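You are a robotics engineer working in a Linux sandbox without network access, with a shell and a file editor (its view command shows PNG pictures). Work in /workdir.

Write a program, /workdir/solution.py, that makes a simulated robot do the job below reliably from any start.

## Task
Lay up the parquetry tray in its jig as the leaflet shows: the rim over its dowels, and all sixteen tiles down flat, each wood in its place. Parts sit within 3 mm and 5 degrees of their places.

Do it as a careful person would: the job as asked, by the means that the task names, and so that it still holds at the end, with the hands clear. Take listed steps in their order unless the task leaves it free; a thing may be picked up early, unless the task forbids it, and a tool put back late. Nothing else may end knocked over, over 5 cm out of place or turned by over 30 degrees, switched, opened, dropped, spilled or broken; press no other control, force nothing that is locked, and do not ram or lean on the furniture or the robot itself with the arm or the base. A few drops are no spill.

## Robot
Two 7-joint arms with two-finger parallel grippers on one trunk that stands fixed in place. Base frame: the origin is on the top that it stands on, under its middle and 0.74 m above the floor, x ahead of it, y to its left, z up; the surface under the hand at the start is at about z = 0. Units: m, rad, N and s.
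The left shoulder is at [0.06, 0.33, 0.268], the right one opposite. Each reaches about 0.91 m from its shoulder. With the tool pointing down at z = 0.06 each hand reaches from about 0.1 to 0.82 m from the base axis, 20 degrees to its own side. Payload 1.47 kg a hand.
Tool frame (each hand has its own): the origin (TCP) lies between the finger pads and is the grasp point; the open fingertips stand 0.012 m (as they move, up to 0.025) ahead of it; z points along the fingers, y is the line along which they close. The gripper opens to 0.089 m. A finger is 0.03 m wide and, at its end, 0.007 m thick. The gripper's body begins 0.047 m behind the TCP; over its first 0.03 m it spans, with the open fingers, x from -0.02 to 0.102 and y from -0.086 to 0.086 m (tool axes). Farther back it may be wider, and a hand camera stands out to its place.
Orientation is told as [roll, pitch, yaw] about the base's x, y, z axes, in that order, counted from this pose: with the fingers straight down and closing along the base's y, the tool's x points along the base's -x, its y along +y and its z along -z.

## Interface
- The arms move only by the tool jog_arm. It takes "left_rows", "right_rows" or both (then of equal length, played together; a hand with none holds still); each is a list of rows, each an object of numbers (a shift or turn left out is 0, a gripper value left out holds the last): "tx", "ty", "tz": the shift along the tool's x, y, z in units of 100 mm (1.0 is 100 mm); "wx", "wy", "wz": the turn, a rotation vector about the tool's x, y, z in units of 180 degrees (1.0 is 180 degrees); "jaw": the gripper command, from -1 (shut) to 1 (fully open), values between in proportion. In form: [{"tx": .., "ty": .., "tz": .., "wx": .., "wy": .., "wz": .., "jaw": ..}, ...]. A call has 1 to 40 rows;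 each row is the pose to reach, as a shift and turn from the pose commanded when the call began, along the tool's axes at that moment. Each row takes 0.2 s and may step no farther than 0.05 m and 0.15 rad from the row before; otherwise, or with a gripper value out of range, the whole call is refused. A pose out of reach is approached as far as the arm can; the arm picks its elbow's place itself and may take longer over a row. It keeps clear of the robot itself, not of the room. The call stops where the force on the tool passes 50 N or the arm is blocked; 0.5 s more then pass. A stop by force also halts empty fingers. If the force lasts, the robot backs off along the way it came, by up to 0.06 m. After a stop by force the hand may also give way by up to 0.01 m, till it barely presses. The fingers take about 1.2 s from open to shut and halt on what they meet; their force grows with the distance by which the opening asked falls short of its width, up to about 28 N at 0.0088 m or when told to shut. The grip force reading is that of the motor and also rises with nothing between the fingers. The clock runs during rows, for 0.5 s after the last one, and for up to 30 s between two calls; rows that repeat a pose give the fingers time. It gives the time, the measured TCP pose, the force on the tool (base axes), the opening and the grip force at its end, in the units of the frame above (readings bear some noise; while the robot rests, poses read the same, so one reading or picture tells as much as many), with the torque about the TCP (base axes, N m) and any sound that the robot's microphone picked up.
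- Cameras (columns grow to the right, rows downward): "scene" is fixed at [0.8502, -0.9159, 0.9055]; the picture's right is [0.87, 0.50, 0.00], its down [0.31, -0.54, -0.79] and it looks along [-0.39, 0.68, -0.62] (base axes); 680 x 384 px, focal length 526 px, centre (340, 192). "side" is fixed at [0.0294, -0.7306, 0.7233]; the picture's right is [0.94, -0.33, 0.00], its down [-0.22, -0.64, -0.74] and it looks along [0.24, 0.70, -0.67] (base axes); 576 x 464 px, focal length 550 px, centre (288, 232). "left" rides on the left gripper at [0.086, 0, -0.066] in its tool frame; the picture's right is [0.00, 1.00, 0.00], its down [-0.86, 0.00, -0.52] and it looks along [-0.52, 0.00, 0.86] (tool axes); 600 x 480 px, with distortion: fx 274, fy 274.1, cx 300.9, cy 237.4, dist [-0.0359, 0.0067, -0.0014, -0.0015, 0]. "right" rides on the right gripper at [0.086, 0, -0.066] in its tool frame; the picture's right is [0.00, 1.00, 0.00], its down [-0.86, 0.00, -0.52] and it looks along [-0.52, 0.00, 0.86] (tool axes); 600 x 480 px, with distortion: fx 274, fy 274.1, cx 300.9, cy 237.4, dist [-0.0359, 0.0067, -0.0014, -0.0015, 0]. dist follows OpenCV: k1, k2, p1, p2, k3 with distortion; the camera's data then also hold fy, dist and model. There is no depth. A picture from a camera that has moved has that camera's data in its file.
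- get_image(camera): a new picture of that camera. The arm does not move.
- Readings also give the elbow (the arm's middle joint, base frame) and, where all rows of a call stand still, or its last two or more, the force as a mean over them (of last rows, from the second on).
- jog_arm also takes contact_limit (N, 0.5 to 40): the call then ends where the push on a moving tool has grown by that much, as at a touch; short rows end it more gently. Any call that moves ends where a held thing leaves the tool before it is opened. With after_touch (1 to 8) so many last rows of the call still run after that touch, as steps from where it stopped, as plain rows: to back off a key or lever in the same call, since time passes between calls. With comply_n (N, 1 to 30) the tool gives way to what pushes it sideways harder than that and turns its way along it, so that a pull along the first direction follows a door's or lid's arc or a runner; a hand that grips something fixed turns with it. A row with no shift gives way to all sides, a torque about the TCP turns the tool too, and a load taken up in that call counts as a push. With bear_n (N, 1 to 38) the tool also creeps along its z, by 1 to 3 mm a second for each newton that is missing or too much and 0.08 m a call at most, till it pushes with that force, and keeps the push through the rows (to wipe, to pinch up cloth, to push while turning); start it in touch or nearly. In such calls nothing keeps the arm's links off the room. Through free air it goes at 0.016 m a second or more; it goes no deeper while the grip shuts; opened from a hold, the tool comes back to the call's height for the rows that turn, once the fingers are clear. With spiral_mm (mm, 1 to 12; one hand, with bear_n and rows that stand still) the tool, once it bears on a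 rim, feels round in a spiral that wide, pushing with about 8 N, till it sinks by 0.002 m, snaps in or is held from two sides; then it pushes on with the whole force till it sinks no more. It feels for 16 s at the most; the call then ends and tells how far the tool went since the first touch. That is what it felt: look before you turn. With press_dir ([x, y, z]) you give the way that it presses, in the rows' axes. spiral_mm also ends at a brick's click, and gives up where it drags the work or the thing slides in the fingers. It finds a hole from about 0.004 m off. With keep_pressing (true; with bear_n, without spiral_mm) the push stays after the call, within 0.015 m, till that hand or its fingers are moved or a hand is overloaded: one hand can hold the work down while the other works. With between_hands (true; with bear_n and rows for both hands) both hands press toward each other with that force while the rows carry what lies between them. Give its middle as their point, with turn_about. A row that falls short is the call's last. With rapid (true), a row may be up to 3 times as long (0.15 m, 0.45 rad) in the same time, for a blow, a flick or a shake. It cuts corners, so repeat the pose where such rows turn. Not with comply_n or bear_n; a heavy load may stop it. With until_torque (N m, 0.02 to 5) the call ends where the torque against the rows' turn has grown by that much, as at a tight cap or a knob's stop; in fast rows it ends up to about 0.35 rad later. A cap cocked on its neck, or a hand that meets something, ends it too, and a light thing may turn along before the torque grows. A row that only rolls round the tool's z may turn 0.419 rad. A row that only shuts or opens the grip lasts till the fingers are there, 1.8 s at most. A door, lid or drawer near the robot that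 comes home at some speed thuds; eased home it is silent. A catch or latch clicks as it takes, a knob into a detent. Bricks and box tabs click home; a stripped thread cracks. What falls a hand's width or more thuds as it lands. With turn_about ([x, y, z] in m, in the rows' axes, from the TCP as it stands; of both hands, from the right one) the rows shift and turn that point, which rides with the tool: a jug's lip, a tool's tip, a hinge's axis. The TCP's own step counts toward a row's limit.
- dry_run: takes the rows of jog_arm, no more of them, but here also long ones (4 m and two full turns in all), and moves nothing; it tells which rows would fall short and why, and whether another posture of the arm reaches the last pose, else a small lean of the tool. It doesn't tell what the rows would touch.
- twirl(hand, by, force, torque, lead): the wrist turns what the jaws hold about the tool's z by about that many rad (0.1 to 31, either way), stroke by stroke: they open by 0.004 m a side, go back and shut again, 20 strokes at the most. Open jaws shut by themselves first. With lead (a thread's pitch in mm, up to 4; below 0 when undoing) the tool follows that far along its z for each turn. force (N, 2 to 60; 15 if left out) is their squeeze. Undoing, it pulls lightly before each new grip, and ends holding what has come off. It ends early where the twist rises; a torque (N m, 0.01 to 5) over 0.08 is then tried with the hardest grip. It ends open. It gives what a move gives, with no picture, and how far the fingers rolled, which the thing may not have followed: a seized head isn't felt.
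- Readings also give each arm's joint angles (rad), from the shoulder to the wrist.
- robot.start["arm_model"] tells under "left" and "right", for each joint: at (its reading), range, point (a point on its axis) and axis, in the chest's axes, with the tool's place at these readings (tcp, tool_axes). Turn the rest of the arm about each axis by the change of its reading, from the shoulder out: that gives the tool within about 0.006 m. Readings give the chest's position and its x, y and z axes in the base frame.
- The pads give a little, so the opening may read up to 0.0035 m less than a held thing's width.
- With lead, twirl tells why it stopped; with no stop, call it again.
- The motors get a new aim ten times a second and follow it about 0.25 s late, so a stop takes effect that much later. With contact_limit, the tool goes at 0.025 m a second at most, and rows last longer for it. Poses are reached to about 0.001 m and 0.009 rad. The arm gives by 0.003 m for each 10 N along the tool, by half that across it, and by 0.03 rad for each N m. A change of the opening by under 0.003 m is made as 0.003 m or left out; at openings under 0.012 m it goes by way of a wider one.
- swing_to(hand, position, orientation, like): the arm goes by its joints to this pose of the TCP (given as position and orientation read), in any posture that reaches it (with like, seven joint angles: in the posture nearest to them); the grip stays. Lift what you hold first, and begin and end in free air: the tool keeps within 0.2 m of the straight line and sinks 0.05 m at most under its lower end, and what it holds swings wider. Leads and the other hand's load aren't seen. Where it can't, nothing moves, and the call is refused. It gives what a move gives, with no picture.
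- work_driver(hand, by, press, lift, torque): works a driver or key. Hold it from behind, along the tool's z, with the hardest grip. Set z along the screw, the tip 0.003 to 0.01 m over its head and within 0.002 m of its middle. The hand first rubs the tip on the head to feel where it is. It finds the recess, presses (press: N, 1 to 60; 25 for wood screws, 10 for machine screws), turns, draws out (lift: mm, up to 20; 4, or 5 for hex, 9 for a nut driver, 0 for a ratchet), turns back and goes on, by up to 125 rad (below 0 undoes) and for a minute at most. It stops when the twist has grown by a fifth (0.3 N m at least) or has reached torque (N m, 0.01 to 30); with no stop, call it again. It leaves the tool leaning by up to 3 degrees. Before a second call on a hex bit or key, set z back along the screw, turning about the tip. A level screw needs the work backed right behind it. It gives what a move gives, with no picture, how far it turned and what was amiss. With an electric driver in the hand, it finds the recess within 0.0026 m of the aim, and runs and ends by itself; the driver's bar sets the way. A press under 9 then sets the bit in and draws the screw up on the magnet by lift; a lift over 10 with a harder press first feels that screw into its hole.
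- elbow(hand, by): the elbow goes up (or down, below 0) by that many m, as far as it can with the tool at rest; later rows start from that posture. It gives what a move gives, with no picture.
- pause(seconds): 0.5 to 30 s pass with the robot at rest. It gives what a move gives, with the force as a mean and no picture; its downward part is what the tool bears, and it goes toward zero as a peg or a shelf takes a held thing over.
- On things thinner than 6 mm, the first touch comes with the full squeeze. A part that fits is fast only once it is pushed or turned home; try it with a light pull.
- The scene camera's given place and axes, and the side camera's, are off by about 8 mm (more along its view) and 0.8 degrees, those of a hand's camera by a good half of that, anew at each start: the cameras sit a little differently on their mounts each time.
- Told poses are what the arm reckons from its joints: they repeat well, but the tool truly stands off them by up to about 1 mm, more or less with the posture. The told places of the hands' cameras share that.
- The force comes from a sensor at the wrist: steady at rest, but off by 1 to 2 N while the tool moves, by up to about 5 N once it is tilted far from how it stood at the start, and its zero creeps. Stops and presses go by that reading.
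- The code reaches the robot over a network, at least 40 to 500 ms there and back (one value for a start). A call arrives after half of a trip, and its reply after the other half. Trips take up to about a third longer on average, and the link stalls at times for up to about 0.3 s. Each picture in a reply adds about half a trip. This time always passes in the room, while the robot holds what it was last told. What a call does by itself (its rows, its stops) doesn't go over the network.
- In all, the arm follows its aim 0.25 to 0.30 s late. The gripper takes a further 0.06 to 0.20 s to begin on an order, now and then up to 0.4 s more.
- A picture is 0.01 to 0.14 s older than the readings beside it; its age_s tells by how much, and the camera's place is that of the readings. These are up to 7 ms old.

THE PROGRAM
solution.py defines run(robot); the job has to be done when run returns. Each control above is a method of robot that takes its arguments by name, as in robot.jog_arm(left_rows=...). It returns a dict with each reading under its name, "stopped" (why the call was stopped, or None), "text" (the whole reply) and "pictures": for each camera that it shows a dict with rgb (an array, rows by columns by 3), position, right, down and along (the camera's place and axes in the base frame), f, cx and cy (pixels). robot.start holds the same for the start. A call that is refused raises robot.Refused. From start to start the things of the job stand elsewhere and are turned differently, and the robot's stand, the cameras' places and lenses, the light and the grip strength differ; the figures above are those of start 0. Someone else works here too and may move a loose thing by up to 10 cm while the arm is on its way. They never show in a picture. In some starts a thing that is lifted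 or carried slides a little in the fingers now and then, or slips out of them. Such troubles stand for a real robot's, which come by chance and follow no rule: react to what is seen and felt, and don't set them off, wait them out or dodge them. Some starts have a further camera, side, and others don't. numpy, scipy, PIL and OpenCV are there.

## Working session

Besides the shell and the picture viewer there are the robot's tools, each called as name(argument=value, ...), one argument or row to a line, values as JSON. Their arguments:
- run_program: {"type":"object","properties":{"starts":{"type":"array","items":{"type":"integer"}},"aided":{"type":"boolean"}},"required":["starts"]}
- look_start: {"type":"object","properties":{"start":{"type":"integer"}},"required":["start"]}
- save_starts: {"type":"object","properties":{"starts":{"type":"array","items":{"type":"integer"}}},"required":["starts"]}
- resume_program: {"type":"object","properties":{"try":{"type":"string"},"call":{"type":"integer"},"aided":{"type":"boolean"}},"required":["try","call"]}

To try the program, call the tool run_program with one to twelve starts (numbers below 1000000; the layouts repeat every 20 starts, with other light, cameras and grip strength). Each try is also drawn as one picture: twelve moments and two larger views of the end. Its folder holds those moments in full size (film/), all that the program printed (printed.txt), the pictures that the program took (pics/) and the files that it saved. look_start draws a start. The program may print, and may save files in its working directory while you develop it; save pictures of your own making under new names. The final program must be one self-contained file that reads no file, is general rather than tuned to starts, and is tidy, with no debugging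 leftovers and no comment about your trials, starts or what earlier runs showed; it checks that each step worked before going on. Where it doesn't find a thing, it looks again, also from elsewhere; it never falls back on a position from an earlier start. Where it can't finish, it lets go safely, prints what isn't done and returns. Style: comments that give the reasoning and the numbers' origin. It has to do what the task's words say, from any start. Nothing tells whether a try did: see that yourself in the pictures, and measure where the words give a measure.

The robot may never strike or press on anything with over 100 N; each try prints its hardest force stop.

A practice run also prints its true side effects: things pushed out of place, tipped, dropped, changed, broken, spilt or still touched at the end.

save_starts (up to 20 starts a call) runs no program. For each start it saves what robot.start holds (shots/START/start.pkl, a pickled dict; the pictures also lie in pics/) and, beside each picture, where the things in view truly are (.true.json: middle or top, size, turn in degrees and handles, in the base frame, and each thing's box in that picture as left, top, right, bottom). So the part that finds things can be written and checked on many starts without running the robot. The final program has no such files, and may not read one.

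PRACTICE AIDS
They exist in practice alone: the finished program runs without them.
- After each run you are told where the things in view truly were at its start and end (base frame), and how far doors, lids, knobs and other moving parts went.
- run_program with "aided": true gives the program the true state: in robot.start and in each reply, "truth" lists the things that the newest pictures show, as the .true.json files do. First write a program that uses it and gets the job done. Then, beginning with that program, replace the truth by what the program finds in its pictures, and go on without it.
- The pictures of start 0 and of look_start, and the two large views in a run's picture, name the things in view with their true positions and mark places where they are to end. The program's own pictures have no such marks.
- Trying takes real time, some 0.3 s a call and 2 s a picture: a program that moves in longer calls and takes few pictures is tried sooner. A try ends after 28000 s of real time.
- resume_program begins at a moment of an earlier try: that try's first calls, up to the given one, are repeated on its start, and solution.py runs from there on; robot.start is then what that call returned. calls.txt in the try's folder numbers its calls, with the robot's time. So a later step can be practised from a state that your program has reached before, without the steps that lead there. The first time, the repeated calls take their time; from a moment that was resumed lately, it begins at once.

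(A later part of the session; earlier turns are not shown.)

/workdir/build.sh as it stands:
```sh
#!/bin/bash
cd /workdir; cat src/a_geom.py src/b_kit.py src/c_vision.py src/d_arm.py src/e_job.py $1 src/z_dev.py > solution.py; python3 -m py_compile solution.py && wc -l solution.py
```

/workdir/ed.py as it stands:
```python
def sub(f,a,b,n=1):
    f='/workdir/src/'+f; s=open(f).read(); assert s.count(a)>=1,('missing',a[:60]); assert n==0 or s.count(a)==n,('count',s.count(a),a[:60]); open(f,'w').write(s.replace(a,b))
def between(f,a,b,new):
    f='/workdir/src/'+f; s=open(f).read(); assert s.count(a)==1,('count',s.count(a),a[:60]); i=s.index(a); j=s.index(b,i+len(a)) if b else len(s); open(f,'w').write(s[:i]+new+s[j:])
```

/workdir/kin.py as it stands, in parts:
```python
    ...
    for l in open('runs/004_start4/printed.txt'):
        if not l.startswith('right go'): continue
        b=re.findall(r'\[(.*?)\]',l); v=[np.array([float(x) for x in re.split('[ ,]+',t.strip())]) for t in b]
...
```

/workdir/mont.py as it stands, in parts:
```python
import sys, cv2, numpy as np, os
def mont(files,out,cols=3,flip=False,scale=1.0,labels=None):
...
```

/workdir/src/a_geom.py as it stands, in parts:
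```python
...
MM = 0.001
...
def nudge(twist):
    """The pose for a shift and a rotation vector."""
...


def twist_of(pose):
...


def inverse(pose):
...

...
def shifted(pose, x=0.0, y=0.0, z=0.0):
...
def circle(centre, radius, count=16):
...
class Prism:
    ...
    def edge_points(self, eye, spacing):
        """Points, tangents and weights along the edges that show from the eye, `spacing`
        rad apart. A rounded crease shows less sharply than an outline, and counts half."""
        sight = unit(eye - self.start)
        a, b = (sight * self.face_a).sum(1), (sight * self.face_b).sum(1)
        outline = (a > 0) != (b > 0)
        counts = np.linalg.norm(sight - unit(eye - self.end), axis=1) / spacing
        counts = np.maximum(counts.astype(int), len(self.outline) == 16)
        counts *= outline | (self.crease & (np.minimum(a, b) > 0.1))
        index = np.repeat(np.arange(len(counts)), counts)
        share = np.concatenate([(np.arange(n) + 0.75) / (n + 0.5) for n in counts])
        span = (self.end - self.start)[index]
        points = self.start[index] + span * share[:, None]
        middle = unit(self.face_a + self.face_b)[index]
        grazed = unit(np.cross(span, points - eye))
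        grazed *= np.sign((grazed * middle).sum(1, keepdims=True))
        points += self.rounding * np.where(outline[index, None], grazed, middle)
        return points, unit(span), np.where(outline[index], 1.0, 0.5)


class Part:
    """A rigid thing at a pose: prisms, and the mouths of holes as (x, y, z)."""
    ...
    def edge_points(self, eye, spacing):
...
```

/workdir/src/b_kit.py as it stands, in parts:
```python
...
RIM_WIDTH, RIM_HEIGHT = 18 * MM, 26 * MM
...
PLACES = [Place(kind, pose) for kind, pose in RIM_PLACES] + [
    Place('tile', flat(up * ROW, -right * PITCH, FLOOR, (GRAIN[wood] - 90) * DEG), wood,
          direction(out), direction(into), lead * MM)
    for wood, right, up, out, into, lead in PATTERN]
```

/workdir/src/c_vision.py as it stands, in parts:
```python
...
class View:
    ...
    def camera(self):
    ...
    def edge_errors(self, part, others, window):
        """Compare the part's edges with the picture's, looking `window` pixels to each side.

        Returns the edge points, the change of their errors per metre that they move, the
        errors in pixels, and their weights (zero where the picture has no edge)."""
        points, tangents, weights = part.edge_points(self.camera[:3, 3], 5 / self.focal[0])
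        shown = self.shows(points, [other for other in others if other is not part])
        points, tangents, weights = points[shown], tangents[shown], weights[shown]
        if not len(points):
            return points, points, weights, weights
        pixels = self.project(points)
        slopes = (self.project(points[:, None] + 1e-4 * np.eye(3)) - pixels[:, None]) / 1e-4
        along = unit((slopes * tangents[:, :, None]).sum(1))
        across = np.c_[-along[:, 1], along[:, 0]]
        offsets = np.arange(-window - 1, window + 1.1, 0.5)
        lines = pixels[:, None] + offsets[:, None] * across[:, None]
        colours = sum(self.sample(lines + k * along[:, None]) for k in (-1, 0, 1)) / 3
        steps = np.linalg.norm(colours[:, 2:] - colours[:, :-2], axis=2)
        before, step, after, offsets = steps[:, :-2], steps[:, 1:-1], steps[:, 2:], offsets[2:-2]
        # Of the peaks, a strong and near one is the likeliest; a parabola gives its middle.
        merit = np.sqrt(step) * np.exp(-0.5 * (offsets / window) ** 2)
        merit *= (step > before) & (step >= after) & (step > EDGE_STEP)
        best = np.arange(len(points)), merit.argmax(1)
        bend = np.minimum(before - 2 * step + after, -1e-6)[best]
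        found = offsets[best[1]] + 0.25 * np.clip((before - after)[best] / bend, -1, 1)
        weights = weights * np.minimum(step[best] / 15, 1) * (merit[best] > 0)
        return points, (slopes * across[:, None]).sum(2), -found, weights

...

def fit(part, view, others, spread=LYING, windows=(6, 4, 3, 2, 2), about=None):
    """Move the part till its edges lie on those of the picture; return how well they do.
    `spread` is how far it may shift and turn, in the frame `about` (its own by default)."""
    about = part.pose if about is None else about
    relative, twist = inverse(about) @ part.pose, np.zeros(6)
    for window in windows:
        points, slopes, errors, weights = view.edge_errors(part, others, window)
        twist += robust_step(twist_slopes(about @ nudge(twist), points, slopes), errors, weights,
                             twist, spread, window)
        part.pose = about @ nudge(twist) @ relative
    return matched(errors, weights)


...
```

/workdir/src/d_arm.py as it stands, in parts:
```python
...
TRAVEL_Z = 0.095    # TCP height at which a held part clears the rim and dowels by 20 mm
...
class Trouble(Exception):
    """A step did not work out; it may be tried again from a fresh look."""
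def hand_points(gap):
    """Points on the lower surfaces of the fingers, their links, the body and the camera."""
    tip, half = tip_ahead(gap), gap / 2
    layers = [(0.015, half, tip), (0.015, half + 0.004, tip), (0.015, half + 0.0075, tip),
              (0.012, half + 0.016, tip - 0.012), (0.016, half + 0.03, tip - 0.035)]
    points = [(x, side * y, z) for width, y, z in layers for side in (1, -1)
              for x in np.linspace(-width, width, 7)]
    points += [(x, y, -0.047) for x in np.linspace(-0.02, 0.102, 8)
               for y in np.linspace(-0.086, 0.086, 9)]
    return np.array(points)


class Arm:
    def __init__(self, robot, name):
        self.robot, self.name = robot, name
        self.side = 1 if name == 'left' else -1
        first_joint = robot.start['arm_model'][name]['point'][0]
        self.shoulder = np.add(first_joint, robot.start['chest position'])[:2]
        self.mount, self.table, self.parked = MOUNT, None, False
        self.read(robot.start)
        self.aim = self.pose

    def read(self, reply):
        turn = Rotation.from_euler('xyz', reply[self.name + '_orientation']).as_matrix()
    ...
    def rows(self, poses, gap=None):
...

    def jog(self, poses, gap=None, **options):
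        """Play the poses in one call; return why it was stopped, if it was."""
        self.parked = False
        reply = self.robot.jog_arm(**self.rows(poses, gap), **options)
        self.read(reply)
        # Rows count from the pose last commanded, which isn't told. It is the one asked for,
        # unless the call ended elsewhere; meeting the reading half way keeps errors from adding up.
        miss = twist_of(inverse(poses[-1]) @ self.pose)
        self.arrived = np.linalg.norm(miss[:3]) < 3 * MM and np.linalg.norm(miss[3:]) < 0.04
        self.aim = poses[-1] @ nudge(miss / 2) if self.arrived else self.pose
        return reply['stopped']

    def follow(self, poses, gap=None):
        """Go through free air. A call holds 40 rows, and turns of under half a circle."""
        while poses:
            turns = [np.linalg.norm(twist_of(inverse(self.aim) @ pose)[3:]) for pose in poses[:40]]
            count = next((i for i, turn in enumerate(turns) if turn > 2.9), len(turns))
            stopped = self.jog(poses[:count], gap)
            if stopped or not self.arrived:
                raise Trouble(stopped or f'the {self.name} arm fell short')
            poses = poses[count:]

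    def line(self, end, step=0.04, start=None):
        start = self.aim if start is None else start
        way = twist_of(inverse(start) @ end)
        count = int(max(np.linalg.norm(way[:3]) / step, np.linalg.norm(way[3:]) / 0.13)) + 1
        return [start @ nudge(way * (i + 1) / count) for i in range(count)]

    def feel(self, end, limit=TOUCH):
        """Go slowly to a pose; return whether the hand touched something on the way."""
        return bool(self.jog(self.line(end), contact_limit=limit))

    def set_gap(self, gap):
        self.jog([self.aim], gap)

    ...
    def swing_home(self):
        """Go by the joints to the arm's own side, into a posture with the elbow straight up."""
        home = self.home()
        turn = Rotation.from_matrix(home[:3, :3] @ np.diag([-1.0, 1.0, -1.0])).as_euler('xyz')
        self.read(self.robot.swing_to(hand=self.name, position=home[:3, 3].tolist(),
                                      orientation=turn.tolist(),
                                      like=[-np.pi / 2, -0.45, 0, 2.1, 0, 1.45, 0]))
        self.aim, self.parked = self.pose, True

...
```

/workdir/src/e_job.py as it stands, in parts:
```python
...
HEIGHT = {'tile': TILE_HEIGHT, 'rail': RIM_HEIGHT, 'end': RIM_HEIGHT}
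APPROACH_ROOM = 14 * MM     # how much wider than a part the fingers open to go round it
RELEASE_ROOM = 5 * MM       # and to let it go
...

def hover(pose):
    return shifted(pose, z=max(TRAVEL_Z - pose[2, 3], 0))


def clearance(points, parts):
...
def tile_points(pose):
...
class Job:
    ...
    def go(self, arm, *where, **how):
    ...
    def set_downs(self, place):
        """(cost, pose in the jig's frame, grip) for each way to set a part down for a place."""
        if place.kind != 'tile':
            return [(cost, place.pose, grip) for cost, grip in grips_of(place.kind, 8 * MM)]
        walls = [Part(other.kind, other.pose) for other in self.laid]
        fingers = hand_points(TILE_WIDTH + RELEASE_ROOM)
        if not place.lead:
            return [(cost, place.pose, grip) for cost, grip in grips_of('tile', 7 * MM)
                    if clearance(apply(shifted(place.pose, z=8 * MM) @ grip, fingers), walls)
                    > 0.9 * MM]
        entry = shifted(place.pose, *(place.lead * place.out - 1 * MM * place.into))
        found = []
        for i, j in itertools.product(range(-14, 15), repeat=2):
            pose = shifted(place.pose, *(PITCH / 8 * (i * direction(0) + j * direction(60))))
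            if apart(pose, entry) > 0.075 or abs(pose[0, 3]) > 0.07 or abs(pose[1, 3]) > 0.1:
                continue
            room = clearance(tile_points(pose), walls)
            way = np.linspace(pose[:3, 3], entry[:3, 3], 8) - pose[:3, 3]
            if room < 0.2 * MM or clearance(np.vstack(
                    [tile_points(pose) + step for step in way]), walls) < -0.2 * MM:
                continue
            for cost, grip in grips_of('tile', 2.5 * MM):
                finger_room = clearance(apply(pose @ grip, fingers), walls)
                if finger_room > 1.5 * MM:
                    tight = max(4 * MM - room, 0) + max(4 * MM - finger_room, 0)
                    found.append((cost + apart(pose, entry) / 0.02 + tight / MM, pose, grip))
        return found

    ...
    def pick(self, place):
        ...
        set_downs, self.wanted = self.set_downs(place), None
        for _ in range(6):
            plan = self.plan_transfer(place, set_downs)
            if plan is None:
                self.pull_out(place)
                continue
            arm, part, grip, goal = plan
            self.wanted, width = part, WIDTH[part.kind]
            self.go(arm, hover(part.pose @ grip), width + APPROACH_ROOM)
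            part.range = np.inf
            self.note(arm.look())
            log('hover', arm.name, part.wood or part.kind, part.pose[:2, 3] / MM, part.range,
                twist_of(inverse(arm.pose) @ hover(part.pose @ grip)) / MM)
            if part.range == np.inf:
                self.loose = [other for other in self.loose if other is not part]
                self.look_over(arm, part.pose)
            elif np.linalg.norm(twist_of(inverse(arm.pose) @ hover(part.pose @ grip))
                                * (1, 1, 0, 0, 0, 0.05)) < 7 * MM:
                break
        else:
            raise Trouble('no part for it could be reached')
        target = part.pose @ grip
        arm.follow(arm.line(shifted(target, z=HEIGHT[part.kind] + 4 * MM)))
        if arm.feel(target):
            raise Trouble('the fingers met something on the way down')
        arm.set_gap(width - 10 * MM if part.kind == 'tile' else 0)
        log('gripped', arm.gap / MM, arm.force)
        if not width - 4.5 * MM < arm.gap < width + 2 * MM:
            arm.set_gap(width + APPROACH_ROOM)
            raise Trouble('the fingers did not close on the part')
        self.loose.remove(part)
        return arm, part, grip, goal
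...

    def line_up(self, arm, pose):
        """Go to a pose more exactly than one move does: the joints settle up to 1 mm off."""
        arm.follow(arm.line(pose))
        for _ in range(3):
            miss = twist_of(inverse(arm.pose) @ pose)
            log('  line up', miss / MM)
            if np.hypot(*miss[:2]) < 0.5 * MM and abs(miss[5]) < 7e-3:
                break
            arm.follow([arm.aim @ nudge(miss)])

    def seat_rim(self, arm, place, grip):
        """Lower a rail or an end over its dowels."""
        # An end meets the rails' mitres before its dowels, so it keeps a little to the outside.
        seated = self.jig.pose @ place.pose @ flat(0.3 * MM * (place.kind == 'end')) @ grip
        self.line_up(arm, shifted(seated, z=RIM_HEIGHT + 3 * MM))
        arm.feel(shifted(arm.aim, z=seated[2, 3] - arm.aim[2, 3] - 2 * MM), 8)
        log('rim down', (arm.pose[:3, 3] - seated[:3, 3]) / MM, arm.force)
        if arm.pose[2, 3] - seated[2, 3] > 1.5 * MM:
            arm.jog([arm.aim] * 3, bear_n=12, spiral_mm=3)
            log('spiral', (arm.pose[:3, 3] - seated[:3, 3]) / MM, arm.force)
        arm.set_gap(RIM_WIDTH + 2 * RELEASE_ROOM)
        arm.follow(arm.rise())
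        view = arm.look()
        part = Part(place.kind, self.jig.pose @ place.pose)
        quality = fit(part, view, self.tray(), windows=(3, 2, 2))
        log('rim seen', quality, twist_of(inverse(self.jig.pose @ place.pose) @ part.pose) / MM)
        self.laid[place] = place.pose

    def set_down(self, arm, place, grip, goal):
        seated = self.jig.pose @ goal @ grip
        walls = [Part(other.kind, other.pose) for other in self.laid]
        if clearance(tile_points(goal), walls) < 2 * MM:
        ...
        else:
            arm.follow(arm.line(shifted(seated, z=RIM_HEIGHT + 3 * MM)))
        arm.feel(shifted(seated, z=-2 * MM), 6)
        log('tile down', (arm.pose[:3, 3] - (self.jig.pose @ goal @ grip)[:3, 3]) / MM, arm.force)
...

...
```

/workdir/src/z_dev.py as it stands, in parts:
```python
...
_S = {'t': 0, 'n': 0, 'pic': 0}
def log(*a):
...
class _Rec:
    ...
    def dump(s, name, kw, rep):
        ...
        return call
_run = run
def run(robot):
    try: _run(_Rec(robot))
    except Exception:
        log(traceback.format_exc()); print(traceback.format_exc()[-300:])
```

```bash
cd /workdir && cat > lg.sh <<'E'
#!/bin/bash
# lg.sh run start [from-call] [to-call]
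grep -E '^ *[0-9]+ +[0-9.]+ ' /workdir/runs/$1_start$2/log.txt | awk -v a=${3:-0} -v b=${4:-99999} '$1>=a && $1<=b' | sed -E 's/ +/ /g; s/\[ /[/g; s/ \]/]/g; s/hand would fall short//; s/\(1 is at the shoulder\)//' | cut -c1-${W:-150} | grep -vE "${X:-^$}"
E
chmod +x lg.sh; X=' seen [mcwN]' ./lg.sh 007 4 33; echo; X=' seen [mcwN]' ./lg.sh 007 0 33; echo;  X=' seen [mcwN]' ./lg.sh 007 7 | tail -30
```

```text
 35 85.9 seen rail [487.32 107.31] -111.55 0.85 [0.89, 1.0] 
 35 85.9 hover left rail [487.32 107.31] 0.17 [-0.82 -0.66 -0.5 3. 0. -2.68]
 38 91.5 gripped 18.00 [-0.2 -0.3 -0.1]
 38 91.5 goal [0. 0.] [0. 0. 33.]
 41 99.1 in hand 0.97 [-0.44 0.16 -0.57 14.28 -8.05 0.76] 18.00
 41 99.1 jig 0.97 [0.32 -0.49 -0.57]
 42 100.6 line up [0.4 0.78 0.28 1.72 3.07 -1.82]
 43 101.5 line up [0.01 -0.71 -0.24 -0.34 -6.03 5.04]
 44 102.5 line up [-0.8 0.09 0.07 1.72 3.07 -1.82]
 46 105.8 rim down [0.11 -0.6 0.37] [-0.6 0.2 0.7]
 49 108.5 rim seen 0.82 [-0.86 -0.49 0. 0. 0. -2.21]
 49 108.5 == rim rail at (-96, 0) mm in the jig
 53 115.5 seen rail [477.73 -99.9] -81.70 0.86 [0.71, 0.71] 
 53 115.5 hover left rail [477.73 -99.9] 0.17 [5.95 0.15 -0.31 5. 1.99 3.42]
 56 121.6 gripped 18.00 [-0.5 0.2 -0.4]
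 56 121.6 goal [0. 0.] [0. 0. 33.]
 58 124.8 in hand 0.59 [-0.38 0.1 0.09 0.08 0.81 2.87] 18.00
 58 124.8 jig 0.97 [-0.48 -0.4 -1.09]
 59 126.2 line up [0.4 0.14 -0.5 -2.07 4.19 4.57]
 60 127.5 rim down [0.34 0.5 25.3] [-0.4 0.2 -0.1]
 61 138.7 spiral [-0.56 -5.5 -7.4] [1.8 -5.6 2.2]
 63 141.9 Traceback (most recent call last):

 33 63.7 calibrated left 0.96 [3.03 2.98 -5.57 2.4 8.81 3.59] [310.13 99.73] -0.58
 33 63.7 seen end [396.88 611.07] 61.15 0.81 [0.87] 
 33 63.7 seen rail [486.18 -10.62] -89.99 0.84 [0.82, 0.84] 
 33 63.7 seen end [396.91 610.95] 61.33 0.84 [0.93] 
 33 63.7 seen rail [475.69 179.79] -81.96 0.78 [0.94, 1.0] 
 33 63.7 seen rail [486.21 -10.52] -90.04 0.83 [0.94, 1.0] 
 33 63.7 seen rail [475.19 179.99] -82.11 0.82 [0.93, 1.0] 
 33 63.7 seen end [338.51 -405.33] -88.11 0.85 [1.0] 
 33 63.7 seen rail [486.14 -8.49] -89.84 0.82 [0.82, 0.84] 
 33 63.7 seen rail [485.99 -8.7] -89.88 0.83 [0.92, 1.0] 
 33 63.7 loose cccceemmmmmmrrwwwwww (array([0.52, 0.17]), 4)
 33 63.7 == rim rail at (96, 0) mm in the jig
 36 78.3 seen rail [486.02 -10.14] 89.78 0.81 [0.87, 0.71] 
 36 78.3 hover left rail [486.02 -10.14] 0.20 [-48.46 -0.67 -0.01 -6.25 6.29 -3134.53]
 39 79.7 seen rail [485.91 -10.2] 89.88 0.81 [0.89, 0.7] 
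 39 79.7 hover left rail [485.91 -10.2] 0.20 [-0.1 -0.35 -0.1 3. 2. 0.38]
 42 84.5 gripped 18.00 [-0.1 -0.1 0.2]
 42 84.5 goal [0. 0.] [-25. 0. 33.]
 44 86.6 in hand 0.72 [-0.21 0.08 -0.22 -2.09 1.88 -0.66] 18.00
 44 86.6 jig 0.83 [-0.31 -0.1 1.1]
 45 87.6 line up [-0.07 -0.17 -0.28 -4.91 0.11 -1.67]
 46 89.7 rim down [0.13 0.43 0.32] [-0.1 0.6 0.6]
 49 91.9 rim seen 0.84 [0.29 -0.29 -0. -0. -0. -0.79]
 49 91.9 == rim rail at (-96, 0) mm in the jig
 53 98.3 seen rail [475.25 179.74] -81.97 0.86 [0.88, 1.0] 
 53 98.3 hover left rail [475.25 179.74] 0.22 [-0.07 -0.24 0.2 -4.01 -4.99 2.74]
 56 102.9 gripped 18.00 [0.1 0.2 0.3]
 56 102.9 goal [0. 0.] [-55. 0. 33.]
 58 106.2 in hand 0.84 [-0.18 0.02 -0.49 1.38 -4.67 -0.99] 18.00
 58 106.2 jig 0.97 [-0.12 0.88 0.48]
 59 107.5 line up [-0.1 -0.22 -0.12 2.63 2.68 -3.22]
 60 110.1 rim down [0.42 -0.2 -0.01] [0.1 0.4 1.]
 63 112.3 rim seen 0.91 [-0.25 0.01 -0. -0. -0. -2.65]
 63 112.3 == rim end at (0, 146) mm in the jig
 66 117.9 hover left end [396.88 611.07] inf [-0.89 -0.94 1.5 -2. 2. 0.56]
 68 120.0 seen end [397.15 611.03] 61.39 0.88 [0.93] 
 70 124.6 seen end [396.14 611.1] 61.29 0.85 [0.89] 
 73 131.1 hover left end [396.14 611.1] inf [1.72 0.17 0.19 0.01 6. 4.03]
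 75 133.1 seen end [396.52 610.61] 61.39 0.85 [0.97] 
 77 137.8 seen end [396.48 610.89] 61.29 0.85 [0.88] 
 80 143.6 hover left end [396.52 610.61] inf [-0.33 0.35 -0.3 0. 2. 2.35]
 82 145.7 seen end [396.93 610.58] 61.39 0.84 [0.92] 
 84 150.4 seen end [396.45 611.52] 61.38 0.85 [0.89] 
 87 156.2 hover left end [396.45 611.52] inf [-0.92 -0.03 -0.1 4. 0. -1.5]
 89 158.4 seen end [396.97 610.73] 61.32 0.85 [0.98] 
 91 163.1 seen end [396.27 611.02] 61.41 0.85 [0.89] 
 94 168.7 hover left end [396.27 611.02] inf [0.23 0.36 0. 0. -0. -7.]
 96 170.9 seen end [397.17 610.35] 61.35 0.84 [0.92] 
 98 175.4 seen end [396.26 611.39] 61.38 0.85 [0.89] 
 101 180.9 hover left end [396.26 611.39] inf [-0.2 -0.77 0.3 -0.01 3. -4.44]
 103 183.0 seen end [397. 610.62] 61.37 0.84 [0.98] 
 105 187.7 seen end [396.48 611.41] 61.39 0.85 [0.88] 
 105 187.7 Traceback (most recent call last):

 23 40.1 calibrated right 0.97 [-5.17 0.18 6.71 -0.24 -3.1 -1.37] [310.19 0.3] -1.15
 33 63.6 calibrated left 0.97 [0. 2.06 4.91 0.84 -2.64 2.63] [310.12 -0.15] -1.13
 33 63.6 seen end [338.41 491.49] 84.25 0.89 [0.91] 
 33 63.6 seen rail [464.84 79.31] -92.87 0.88 [0.81, 0.91] 
 33 63.6 seen end [338.3 490.88] 84.34 0.87 [1.0] 
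 33 63.6 seen rail [465.02 79.7] -92.93 0.88 [0.91, 1.0] 
 33 63.6 seen end [381.25 -485.46] -90.43 0.80 [0.94] 
 33 63.6 seen end [380.57 -483.44] -90.23 0.84 [0.89] 
 33 63.6 seen rail [486. -109.05] -90.04 0.83 [0.72, 0.84] 
 33 63.6 seen rail [486.15 -110.4] -90.09 0.84 [0.84, 1.0] 
 33 63.6 seen rail [464.93 79.87] -92.94 0.71 [0.9, 1.0] 
 33 63.6 loose cccceemmmmmmrrwwwwww (array([0.53, -0.03]), -2)
 33 63.6 == rim rail at (96, 0) mm in the jig
 36 75.8 seen rail [465.01 78.85] -92.77 0.89 [0.89, 0.95] 
 36 75.8 hover left rail [465.01 78.85] 0.18 [-0.68 -0.66 -0.4 -7. -2.01 -2.82]
 39 80.2 gripped 18.00 [-0.3 0.3 3.]
 39 80.2 goal [0. 0.] [0. 0. 33.]
 42 86.7 in hand 0.98 [1.17 0.27 0.21 -5.9 -3.93 1.17] 18.00
 42 86.7 jig 0.96 [-0.34 -0.57 -0.07]
 43 87.7 line up [0.46 0.5 -0.11 -1.12 -3.05 3.26]
 44 88.5 line up [0.07 -0.8 -0.31 -1.11 -3.05 2.26]
 45 89.4 line up [-0.44 0.7 0.18 3.9 3.94 1.23]
 47 92.1 rim down [-0. -0.34 0.29] [-0.6 1.5 4.8]
 50 94.5 rim seen 0.76 [-0.2 -0.11 -0. -0. -0. -6.36]
 50 94.5 == rim rail at (-96, 0) mm in the jig
 50 94.5 Traceback (most recent call last):
```

```bash
cd /workdir && sed -n '/small steps/,/touch/p' runs/005_start4/out.txt | sed -E 's/right go //; s/ 0.0887.*//; s/ +/ /g' ; python3 - <<'E'
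import cv2
from mont import mont
a=cv2.imread('/workdir/runs/005_start4/pics/'+sorted(f for f in __import__('os').listdir('/workdir/runs/005_start4/pics') if f.endswith('side.png'))[-1])
b=cv2.imread('/workdir/runs/005_start4/pics/'+sorted(f for f in __import__('os').listdir('/workdir/runs/005_start4/pics') if f.endswith('scene.png'))[-1])
mont([a,b],'/workdir/pics/a.png',2,scale=1.2)
E
```

```text
--- small steps
[0.29 0. 0.07] err [-0.5 0.5 -0.2] [0. 0. 2.] [0.888, 0.063, 0.073, 2.487, -0.009, 0.593, 0.096]
[0.2903 0. 0.07 ] err [-0.7 0.2 -0.1] [ 1. -1. 2.] [0.888, 0.061, 0.073, 2.487, -0.007, 0.592, 0.094]
[0.2906 0. 0.07 ] err [ 0.3 0.3 -0.4] [ 1. -1. -0.] [0.887, 0.063, 0.073, 2.485, -0.009, 0.592, 0.093]
[0.2909 0. 0.07 ] err [-0.1 0.3 -0.3] [ 1. -1. 2.] [0.887, 0.063, 0.073, 2.485, -0.009, 0.592, 0.093]
[0.2906 0. 0.07 ] err [ 0.2 0.3 -0.3] [ 1. -1. 2.] [0.887, 0.063, 0.073, 2.485, -0.009, 0.592, 0.093]
[0.2903 0. 0.07 ] err [ 0.5 0.3 -0.3] [ 1. -1. -0.] [0.887, 0.063, 0.073, 2.485, -0.009, 0.592, 0.093]
[0.2903 0.0003 0.07 ] err [ 0.5 0. -0.3] [ 1. -1. -0.] [0.887, 0.063, 0.073, 2.485, -0.009, 0.592, 0.093]
[0.2903 0.0006 0.07 ] err [ 0.5 -0.3 -0.3] [ 1. -1. 2.] [0.887, 0.063, 0.073, 2.485, -0.009, 0.592, 0.093]
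[0.2903 0.0003 0.07 ] err [ 0.5 0. -0.3] [ 1. -1. 2.] [0.887, 0.063, 0.073, 2.485, -0.009, 0.592, 0.093]
[0.2903 0.0003 0.0697] err [ 0.5 0. -0. ] [ 1. -1. 2.] [0.887, 0.063, 0.073, 2.485, -0.009, 0.592, 0.093]
[0.2903 0.0003 0.0694] err [0.5 0. 0.3] [ 1. -1. 2.] [0.887, 0.063, 0.073, 2.485, -0.009, 0.592, 0.093]
[0.2903 0.0003 0.0697] err [ 0.5 0. -0. ] [ 1. -1. 2.] [0.887, 0.063, 0.073, 2.485, -0.009, 0.592, 0.093]
[0.2903 0.0003 0.0597] err [-0.2 -0.7 0.2] [ 1. -1. -0.] [0.887, 0.087, 0.073, 2.494, -0.012, 0.56, 0.096]
[0.2903 0.0003 0.0697] err [-0.8 0.2 -0. ] [ 1. -1. 2.] [0.887, 0.061, 0.077, 2.489, -0.009, 0.59, 0.096]
[0.2953 0.0053 0.0697] err [-0.2 -0.5 -0.2] [ 1. -1. -0.] [0.883, 0.082, 0.075, 2.463, -0.01, 0.597, 0.093]
[0.2903 0.0003 0.0697] err [-0.5 0. -0.5] [ 1. -1. 2.] [0.885, 0.063, 0.077, 2.487, -0.009, 0.59, 0.096]
[0.2903 0.0003 0.0697] err [-0.3 0. -0.5] [ 1. -1. -0.] [0.885, 0.063, 0.077, 2.487, -0.009, 0.59, 0.096]
[0.2903 0.0003 0.0697] err [-0.4 0. -0.5] [ 1. -1. -3.] [0.885, 0.063, 0.077, 2.487, -0.009, 0.59, 0.096]
[0.2903 0.0003 0.0697] err [-0.3 0. -0.5] [ 2. -1. 0.] [0.885, 0.063, 0.079, 2.487, -0.009, 0.59, 0.087]
[0.2903 0.0003 0.0697] err [-0.3 0. -0.6] [ 1. -1. 3.] [0.883, 0.065, 0.079, 2.487, -0.009, 0.59, 0.079]
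[0.2903 0.0003 0.0697] err [-0.3 0. -0.6] [ 2. -1. -3.] [0.883, 0.065, 0.079, 2.487, -0.009, 0.59, 0.087]
[0.2903 0.0003 0.0697] err [-0.3 0.1 -0.6] [ 2. -1. 5.] [0.883, 0.065, 0.079, 2.487, -0.009, 0.59, 0.087]
[0.2903 0.0003 0.0697] err [-0.3 0.1 -0.6] [ 2. -1. -0.] [0.885, 0.065, 0.079, 2.487, -0.009, 0.59, 0.096]
--- touch
```

```bash
cd /workdir && python3 - <<'E'
from ed import *
sub('a_geom.py','''        counts = np.maximum(counts.astype(int), len(self.outline) == 16)
''','''        # Long edges get ten points at most, so that a part's short ends count as well.
        counts = np.clip(counts.astype(int), len(self.outline) == 16, 10)
''')
sub('c_vision.py','part.edge_points(self.camera[:3, 3], 5 / self.focal[0])','part.edge_points(self.camera[:3, 3], 3.5 / self.focal[0])')
sub('c_vision.py','windows=(6, 4, 3, 2, 2), about','windows=(7, 5, 4, 3, 2, 2), about')
between('d_arm.py','    points += [(x, y, -0.047)','    return np.array(points)','''    points += [(x, y, -0.047) for x in (-0.02, 0, 0.02)
               for y in np.linspace(-half - 0.045, half + 0.045, 9)]
    points += [(x, y, -0.047) for x in np.linspace(0.04, 0.102, 5) for y in (-0.03, 0, 0.03)]
''')
between('d_arm.py','    def jog(self','    def line(self','''    def jog(self, poses, gap=None, **options):
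        """Play the poses in one call; return why it was stopped, if it was.

        Rows count from the pose last commanded, which isn't told, and the joints settle up to
        1 mm off it. So `aim` keeps to the pose asked for, and drifts only slowly toward the
        readings. Touches and presses alter just its height; anything else starts it afresh."""
        self.parked = False
        reply = self.robot.jog_arm(**self.rows(poses, gap), **options)
        self.read(reply)
        asked = shifted(poses[-1], z=self.pose[2, 3] - poses[-1][2, 3]) if options else poses[-1]
        miss = twist_of(inverse(asked) @ self.pose)
        self.arrived = np.linalg.norm(miss[:3]) < 2.5 * MM and np.linalg.norm(miss[3:]) < 0.03
        if not self.arrived or 'spiral_mm' in options:
            self.aim, self.readings = self.pose, 1
        elif options:
            self.aim = asked
        else:
            self.readings = min(self.readings + 1, 7)
            self.aim = asked @ nudge(miss / self.readings)
        return reply['stopped']

    def follow(self, poses, gap=None):
        """Go through free air. A call holds 40 rows, and turns of under half a circle."""
        while poses:
            turns = [np.linalg.norm(twist_of(inverse(self.aim) @ pose)[3:]) for pose in poses[:40]]
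            count = next((i for i, turn in enumerate(turns) if turn > 2.9), len(turns))
            stopped = self.jog(poses[:count], gap)
            if not stopped and not self.arrived:
                stopped = self.jog(self.line(poses[count - 1]), gap)
            if stopped or not self.arrived:
                raise Trouble(stopped or f'the {self.name} arm fell short')
            poses = poses[count:]

''')
sub('d_arm.py','''        self.aim = self.pose

    def read''','''        self.aim, self.readings, self.arrived = self.pose, 1, True

    def read''')
sub('d_arm.py','self.aim, self.parked = self.pose, True','self.aim, self.readings, self.parked = self.pose, 1, True')
between('e_job.py','    def line_up','    def seat_rim','')
sub('e_job.py','''        self.line_up(arm, shifted(seated, z=RIM_HEIGHT + 3 * MM))
        arm.feel(shifted(arm.aim, z=seated[2, 3] - arm.aim[2, 3] - 2 * MM), 8)
''','''        arm.follow(arm.line(shifted(seated, z=RIM_HEIGHT + 4 * MM)))
        arm.feel(shifted(seated, z=-2 * MM), 8)
''')
between('e_job.py','''        walls = [Part(other.kind, other.pose) for other in self.laid]
        if clearance(tile_points(goal)''','        arm.feel(shifted(seated, z=-2 * MM), 6)','''        arm.follow(arm.line(shifted(seated, z=RIM_HEIGHT + 4 * MM)))
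''')
sub('e_job.py','''def hover(pose):
    return shifted(pose, z=max(TRAVEL_Z - pose[2, 3], 0))''','''def hover(pose, height=TRAVEL_Z):
    return shifted(pose, z=max(height - pose[2, 3], 0))''')
sub('e_job.py','''            self.go(arm, hover(part.pose @ grip), width + APPROACH_ROOM)
''','''            self.go(arm, hover(part.pose @ grip, VIEW_Z[part.kind]), width + APPROACH_ROOM)
''')
sub('e_job.py','''APPROACH_ROOM =''','''VIEW_Z = {'tile': TRAVEL_Z, 'rail': 0.17, 'end': 0.17}      # from where the whole part is in view
APPROACH_ROOM =''')
sub('e_job.py','''        arm.follow(arm.line(shifted(target, z=HEIGHT[part.kind] + 4 * MM)))
''','''        arm.follow(arm.line(shifted(target, z=HEIGHT[part.kind] + 6 * MM)))
''')
sub('z_dev.py','''_run = run
''','''_look = Arm.look; _init = Job.__init__; _SN = open('snap.pkl', 'wb')
def _job_init(s, r): _S['job'] = s; _init(s, r)
def _look2(a):
    v = _look(a); j = _S['job']; _S['pic'] += 1; log('PIC', _S['pic'])
    pickle.dump(dict(n=_S['n'], arm=a.name, pose=a.pose, gap=a.gap, mount=a.mount, table=a.table, jig=j.jig and j.jig.pose, leaflet=j.leaflet and j.leaflet.pose,
                     laid={PLACES.index(k): p for k, p in j.laid.items()}, loose=[(p.kind, p.pose, p.wood) for p in j.loose]), _SN); _SN.flush()
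    return v
Arm.look = _look2; Job.__init__ = _job_init
_run = run
''')
sub('z_dev.py',"print(traceback.format_exc()[-300:])","print(traceback.format_exc()[-80:])")
E
./build.sh
```

```text
1265 solution.py
```

run_program(
  starts=[0,7],
)

```text
start 0: the program ran to its end; ended at 269 s after 172 calls; force stops 0; side effects: none; picture: runs/008_start0/film.png
truly, at the start (base frame, m): rim rail middle [0.475, 0.18, 0.013], turned -82.0 degrees; rim end middle [0.337, -0.381, 0.013], turned -88.0 degrees; rim rail middle [0.486, -0.01, 0.013], turned -90.0 degrees; rim end middle [0.384, 0.588, 0.013], turned 61.0 degrees; maple tile middle [0.465, 0.342, 0.007], turned -121.0 degrees; maple tile middle [0.386, -0.142, 0.007], turned -61.0 degrees; maple tile middle [0.386, 0.434, 0.007], turned -120.0 degrees; maple tile middle [0.125, -0.135, 0.007], turned -45.0 degrees; maple tile middle [0.307, 0.342, 0.007], turned -120.0 degrees; maple tile middle [0.386, -0.234, 0.007], turned -57.0 degrees; walnut tile middle [0.149, 0.252, 0.007], turned -104.0 degrees; walnut tile middle [0.465, 0.434, 0.007], turned -119.0 degrees; walnut tile middle [0.202, 0.429, 0.007], turned -139.0 degrees; walnut tile middle [0.31, -0.262, 0.007], turned -93.0 degrees; walnut tile middle [0.557, -0.205, 0.007], turned -62.0 degrees; walnut tile middle [0.386, 0.342, 0.007], turned -119.0 degrees
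truly, at the end (base frame, m): rim rail middle [0.406, 0.1, 0.032], turned 90.0 degrees; rim end middle [0.31, -0.02, 0.032], turned -90.0 degrees; rim rail middle [0.214, 0.1, 0.032], turned -90.0 degrees; rim end middle [0.31, 0.221, 0.032], turned 90.0 degrees; maple tile middle [0.465, 0.342, 0.007], turned -121.0 degrees; maple tile middle [0.244, 0.163, 0.026], turned -120.0 degrees; maple tile middle [0.386, 0.434, 0.007], turned -120.0 degrees; maple tile middle [0.125, -0.136, 0.007], turned -46.0 degrees; maple tile middle [0.307, 0.342, 0.007], turned -120.0 degrees; maple tile middle [0.288, 0.188, 0.026], turned -120.0 degrees; walnut tile middle [0.149, 0.252, 0.007], turned -104.0 degrees; walnut tile middle [0.465, 0.434, 0.007], turned -119.0 degrees; walnut tile middle [0.202, 0.429, 0.007], turned -139.0 degrees; walnut tile middle [0.365, 0.114, 0.026], turned -52.0 degrees; walnut tile middle [0.336, 0.18, 0.026], turned 127.0 degrees; walnut tile middle [0.386, 0.342, 0.007], turned -119.0 degrees
t close on the part')
<run_path>.Trouble: the fingers did not close on the part

start 7: the program ran to its end; ended at 103 s after 54 calls; force stops 0; side effects: none; picture: runs/008_start7/film.png
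truly, at the start (base frame, m): rim rail middle [0.465, 0.08, 0.013], turned -93.0 degrees; rim end middle [0.381, -0.459, 0.013], turned -90.0 degrees; rim rail middle [0.486, -0.11, 0.013], turned -90.0 degrees; rim end middle [0.335, 0.466, 0.013], turned 84.0 degrees; maple tile middle [0.465, 0.242, 0.007], turned -121.0 degrees; maple tile middle [0.386, -0.242, 0.007], turned -61.0 degrees; maple tile middle [0.379, 0.339, 0.007], turned -102.0 degrees; maple tile middle [0.124, -0.215, 0.007], turned -54.0 degrees; maple tile middle [0.307, 0.242, 0.007], turned -120.0 degrees; maple tile middle [0.386, -0.334, 0.007], turned -57.0 degrees; walnut tile middle [0.158, 0.219, 0.007], turned -126.0 degrees; walnut tile middle [0.551, 0.266, 0.007], turned -112.0 degrees; walnut tile middle [0.2, 0.336, 0.007], turned -113.0 degrees; walnut tile middle [0.307, -0.334, 0.007], turned -62.0 degrees; walnut tile middle [0.46, -0.35, 0.007], turned -95.0 degrees; walnut tile middle [0.386, 0.242, 0.007], turned -119.0 degrees
truly, at the end (base frame, m): rim rail middle [0.406, -0.001, 0.032], turned 90.0 degrees; rim end middle [0.381, -0.459, 0.013], turned -90.0 degrees; rim rail middle [0.47, -0.111, 0.009], turned -87.0 degrees; rim end middle [0.335, 0.466, 0.013], turned 84.0 degrees; maple tile middle [0.465, 0.242, 0.007], turned -121.0 degrees; maple tile middle [0.386, -0.242, 0.007], turned -61.0 degrees; maple tile middle [0.379, 0.339, 0.007], turned -102.0 degrees; maple tile middle [0.124, -0.215, 0.007], turned -54.0 degrees; maple tile middle [0.307, 0.242, 0.007], turned -120.0 degrees; maple tile middle [0.386, -0.334, 0.007], turned -57.0 degrees; walnut tile middle [0.158, 0.219, 0.007], turned -126.0 degrees; walnut tile middle [0.551, 0.266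, 0.007], turned -112.0 degrees; walnut tile middle [0.2, 0.336, 0.007], turned -113.0 degrees; walnut tile middle [0.307, -0.334, 0.007], turned -62.0 degrees; walnut tile middle [0.46, -0.35, 0.007], turned -95.0 degrees; walnut tile middle [0.386, 0.242, 0.007], turned -119.0 degrees
hand): the held thing left the tool; the commanded pose is now the measured one
```

```bash
cd /workdir && X=' seen [a-zA-Z]+ \[|PIC' ./lg.sh 008 0 34; echo;  X=' seen [mcwN]' ./lg.sh 008 7 | tail -9
```

```text
 36 73.8 hover left rail [475.05 179.39] 0.26 [-0.92 -0.47 75.7 -4. -0. -0.57]
 39 79.0 gripped 18.00 [0.2 0. 0.1]
 39 79.0 goal [0. 0.] [0. 0. 33.]
 42 85.8 in hand 1.00 [0.58 0.31 -0.35 5.46 -2.55 0.9] 18.00
 42 85.8 jig 0.87 [-0.33 -0.03 -0.5]
 44 88.9 rim down [0.43 -0.16 0.15] [-0.4 0.1 0.7]
 47 91.1 rim seen 0.99 [-0.34 -0.37 -0. -0. 0. -3.61]
 47 91.1 == rim rail at (-96, 0) mm in the jig
 50 92.7 hover left rail [485.98 -10.29] 0.26 [-1.31 0.16 74.6 2. -0.01 5.19]
 53 97.8 gripped 18.00 [-0.1 0.5 0.5]
 53 97.8 goal [0. 0.] [0. 0. 33.]
 55 100.7 in hand 0.98 [0.14 0.21 0.03 -6.79 -1.46 0.24] 18.00
 55 100.7 jig 0.87 [0.24 -0.31 1.11]
 57 103.8 rim down [0.2 0.12 0.27] [0. 0.2 0.5]
 60 106.0 rim seen 0.88 [-0.21 0.18 0. 0. -0. 0.33]
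 60 106.0 == rim end at (0, 146) mm in the jig
 63 109.8 hover left end [396.43 610.81] 0.28 [1.33 -0.39 75.6 -2. 2. 1.33]
 66 114.8 gripped 18.00 [0.3 0.4 0.3]
 66 114.8 goal [0. 0.] [-38.79 -49.19 33.]
 68 118.2 in hand 0.95 [0.11 0.31 0.29 4.57 -12.6 0.41] 18.00
 68 118.2 jig 0.78 [-0.26 0.05 -1.5]
 70 121.2 rim down [0.27 0.25 0.51] [0.4 -0.2 0.2]
 73 123.2 rim seen 0.94 [0.99 -0.21 0. -0. 0. -8.77]
 73 123.2 == rim end at (0, -146) mm in the jig
 78 136.4 hover right end [338.11 -405.75] 0.29 [-0.17 0.77 74.5 3. 0. -3.32]
 81 141.6 gripped 18.00 [-0.1 -0.3 -0.2]
 81 141.6 goal [0. 0.] [-38.79 49.19 33.]
 83 144.8 in hand 1.00 [-0.01 0.22 0.31 -3.46 -13.67 -4.34] 18.00
 83 144.8 jig 0.76 [0.25 1.14 0.94]
 85 148.0 rim down [0.27 0.31 -0.02] [-0.3 0.1 0.5]
 88 150.2 rim seen 0.94 [-0.15 -0.1 -0. -0. -0. -5.32]
 88 150.2 == maple tile at (-65, 62) mm in the jig
 91 153.8 hover right maple [386.32 -140.81] 0.19 [0.18 -0.38 0. -2. 0. 4.21]
 94 158.0 gripped 42.80 [0. -0.1 0.4]
 94 158.0 goal [16.24 -21.88] [0. 0. 26.21]
 96 161.8 in hand 1.00 [-1.53 0.03 1.93 5.16 -35.96 -11.02] 42.80
 96 161.8 jig 0.73 [-1.77 0.36 2.64]
 98 164.7 tile down [0.81 -0.7 -1.09] [-0.1 -0.4 2.8]
 103 170.7 touch True 0.10 [0. 0.1 0.9]
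 104 173.9 slid None [0.76 0.22 -0.] [1.7 -0.2 2.2] 13
 106 175.1 jig 0.80 [0.17 -0.57 -0.51]
 106 175.1 tile seen 0.90 -0.46 -0.17 0.09
 106 175.1 == maple tile at (-22, 88) mm in the jig
 109 179.0 hover right maple [386.31 -232.98] 0.19 [-0.43 1.29 -1.5 0.02 -9. -3.49]
 113 184.0 gripped 42.80 [0.2 0.4 0.1]
 113 184.0 goal [16.24 -21.88] [0. 0. 26.21]
 115 187.7 in hand 0.97 [-1.78 -0.17 3.04 8.59 -35.93 -8.61] 42.80
 115 187.7 jig 0.59 [1.06 0.12 -0.49]
 117 190.6 tile down [0.1 -0.02 -1.31] [0.1 0.6 1.8]
 122 195.6 touch True -0.00 [-0.1 0.1 0.3]
 123 198.8 slid None [2.01 -0.57 -0.] [0.8 -2.3 4.9] 13
 126 200.6 jig 0.69 [-0.09 -0.72 -2.01]
 126 200.6 tile seen 0.94 -1.38 -0.20 -0.04
 126 200.6 == walnut tile at (22, 88) mm in the jig
 130 205.2 hover right walnut [556.8 -204.71] 0.19 [0.05 0.81 -0.7 0.01 -3. -3.61]
 133 209.3 gripped 42.80 [-0.1 -0.1 -0.1]
 133 209.3 goal [5.41 -34.38] [0. 0. 26.21]
 136 217.3 in hand 0.88 [-0.04 0.42 -0.14 4.53 17.38 -0.04] 42.80
 136 217.3 jig 0.67 [0.65 0.22 4.39]
 138 220.4 tile down [0.24 -0.1 0.84] [0.1 0.4 1.]
 143 226.0 touch True -0.00 [0.1 0.1 0.1]
 144 229.4 slid None [0.56 -0.1 -0.] [1.4 -0.7 3.3] 14
 146 230.4 jig 0.79 [-0.13 -0.16 -2.98]
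 146 230.4 tile seen 0.69 0.36 1.25 -0.00
 146 230.4 == walnut tile at (65, 62) mm in the jig
 150 238.0 hover right walnut [309.75 -261.4] 0.19 [0.91 0.18 0.6 -2.01 -1.99 9.01]
 153 242.0 gripped 42.80 [0.2 0.1 -0.1]
 153 242.0 goal [-16.24 -59.38] [0. 0. 26.21]
 155 245.5 in hand 1.00 [-0.97 0.44 1.66 -7.24 -30.9 8.57] 42.80
 155 245.5 jig 0.63 [-0.26 0.96 -1.32]
 157 248.1 tile down [0.31 0.45 12.8] [-0.4 -0.1 -0.7]
 162 253.2 touch True -0.10 [0.1 0. 0.3]
 163 257.4 slid None [-0.03 -0.6 -2.8] [-0.3 0.3 -0.5] 18
 165 258.4 jig 0.76 [-0.73 0.23 -1.42]
 165 258.4 tile seen 0.67 1.06 0.11 0.16
 165 258.4 == maple tile at (-65, 12) mm in the jig
 168 264.2 hover right maple [125.31 -134.63] 0.19 [0.44 -0.9 -1.4 2.96 -4.03 21.79]
 171 268.1 gripped 33.30 [-1.5 0.2 3.3]
 172 269.3 Traceback (most recent call last):

 46 93.8 rim seen 0.89 [-0.42 -0.19 -0. -0. 0. 2.55]
 46 93.8 == rim rail at (-96, 0) mm in the jig
 50 96.4 PIC 16
 50 96.4 seen rail [485.44 -110.36] -90.10 0.84 [0.84, 1.0] 
 50 96.4 hover left rail [485.44 -110.36] 0.25 [0.07 0.53 75.6 3.01 -3.99 -5.08]
 53 101.6 gripped 18.00 [0.1 0. 0.2]
 53 101.6 goal [0. 0.] [0. 0. 33.]
 54 103.1 STOPPED stopped in row 6 (left hand): the held thing left the tool; the commanded pose is now the measured one
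 54 103.1 Traceback (most recent call last):
```

```bash
cd /workdir && cat > sp.py <<'E'
# sp.py run start cols scale pic numbers...  (program pictures by order, 1-based)
import sys,glob,cv2
from mont import mont
r,s,c,sc=sys.argv[1:5]; F=sorted(f for f in glob.glob(f'/workdir/runs/{r}_start{s}/pics/*.png') if '/000_' not in f)
N=[int(x) for x in sys.argv[5:]]
mont([cv2.imread(F[n-1 if n>0 else n])[:420] for n in N],'/workdir/pics/a.png',int(c),scale=float(sc),labels=[str(n) for n in N])
E
./lg.sh 008 0 88 | grep PIC | tr '\n' ';'; python3 sp.py 008 0 3 0.9 26 27 30 32 33 35 36 37 39
```

```text
 88 150.2 PIC 24; 91 153.8 PIC 25; 96 161.8 PIC 26; 106 175.1 PIC 27; 109 179.0 PIC 28; 115 187.7 PIC 29; 126 200.6 PIC 30; 130 205.2 PIC 31; 136 217.3 PIC 32; 146 230.4 PIC 33; 150 238.0 PIC 34; 155 245.5 PIC 35; 165 258.4 PIC 36; 168 264.2 PIC 37;Traceback (most recent call last):
  File "/workdir/sp.py", line 6, in <module>
    mont([cv2.imread(F[n-1 if n>0 else n])[:420] for n in N],'/workdir/pics/a.png',int(c),scale=float(sc),labels=[str(n) for n in N])
                     ~^^^^^^^^^^^^^^^^^^^
IndexError: list index out of range
```

```bash
cd /workdir && python3 sp.py 008 0 3 0.9 26 27 30 32 33 34 35 36 37
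```

```text
(no output)
```

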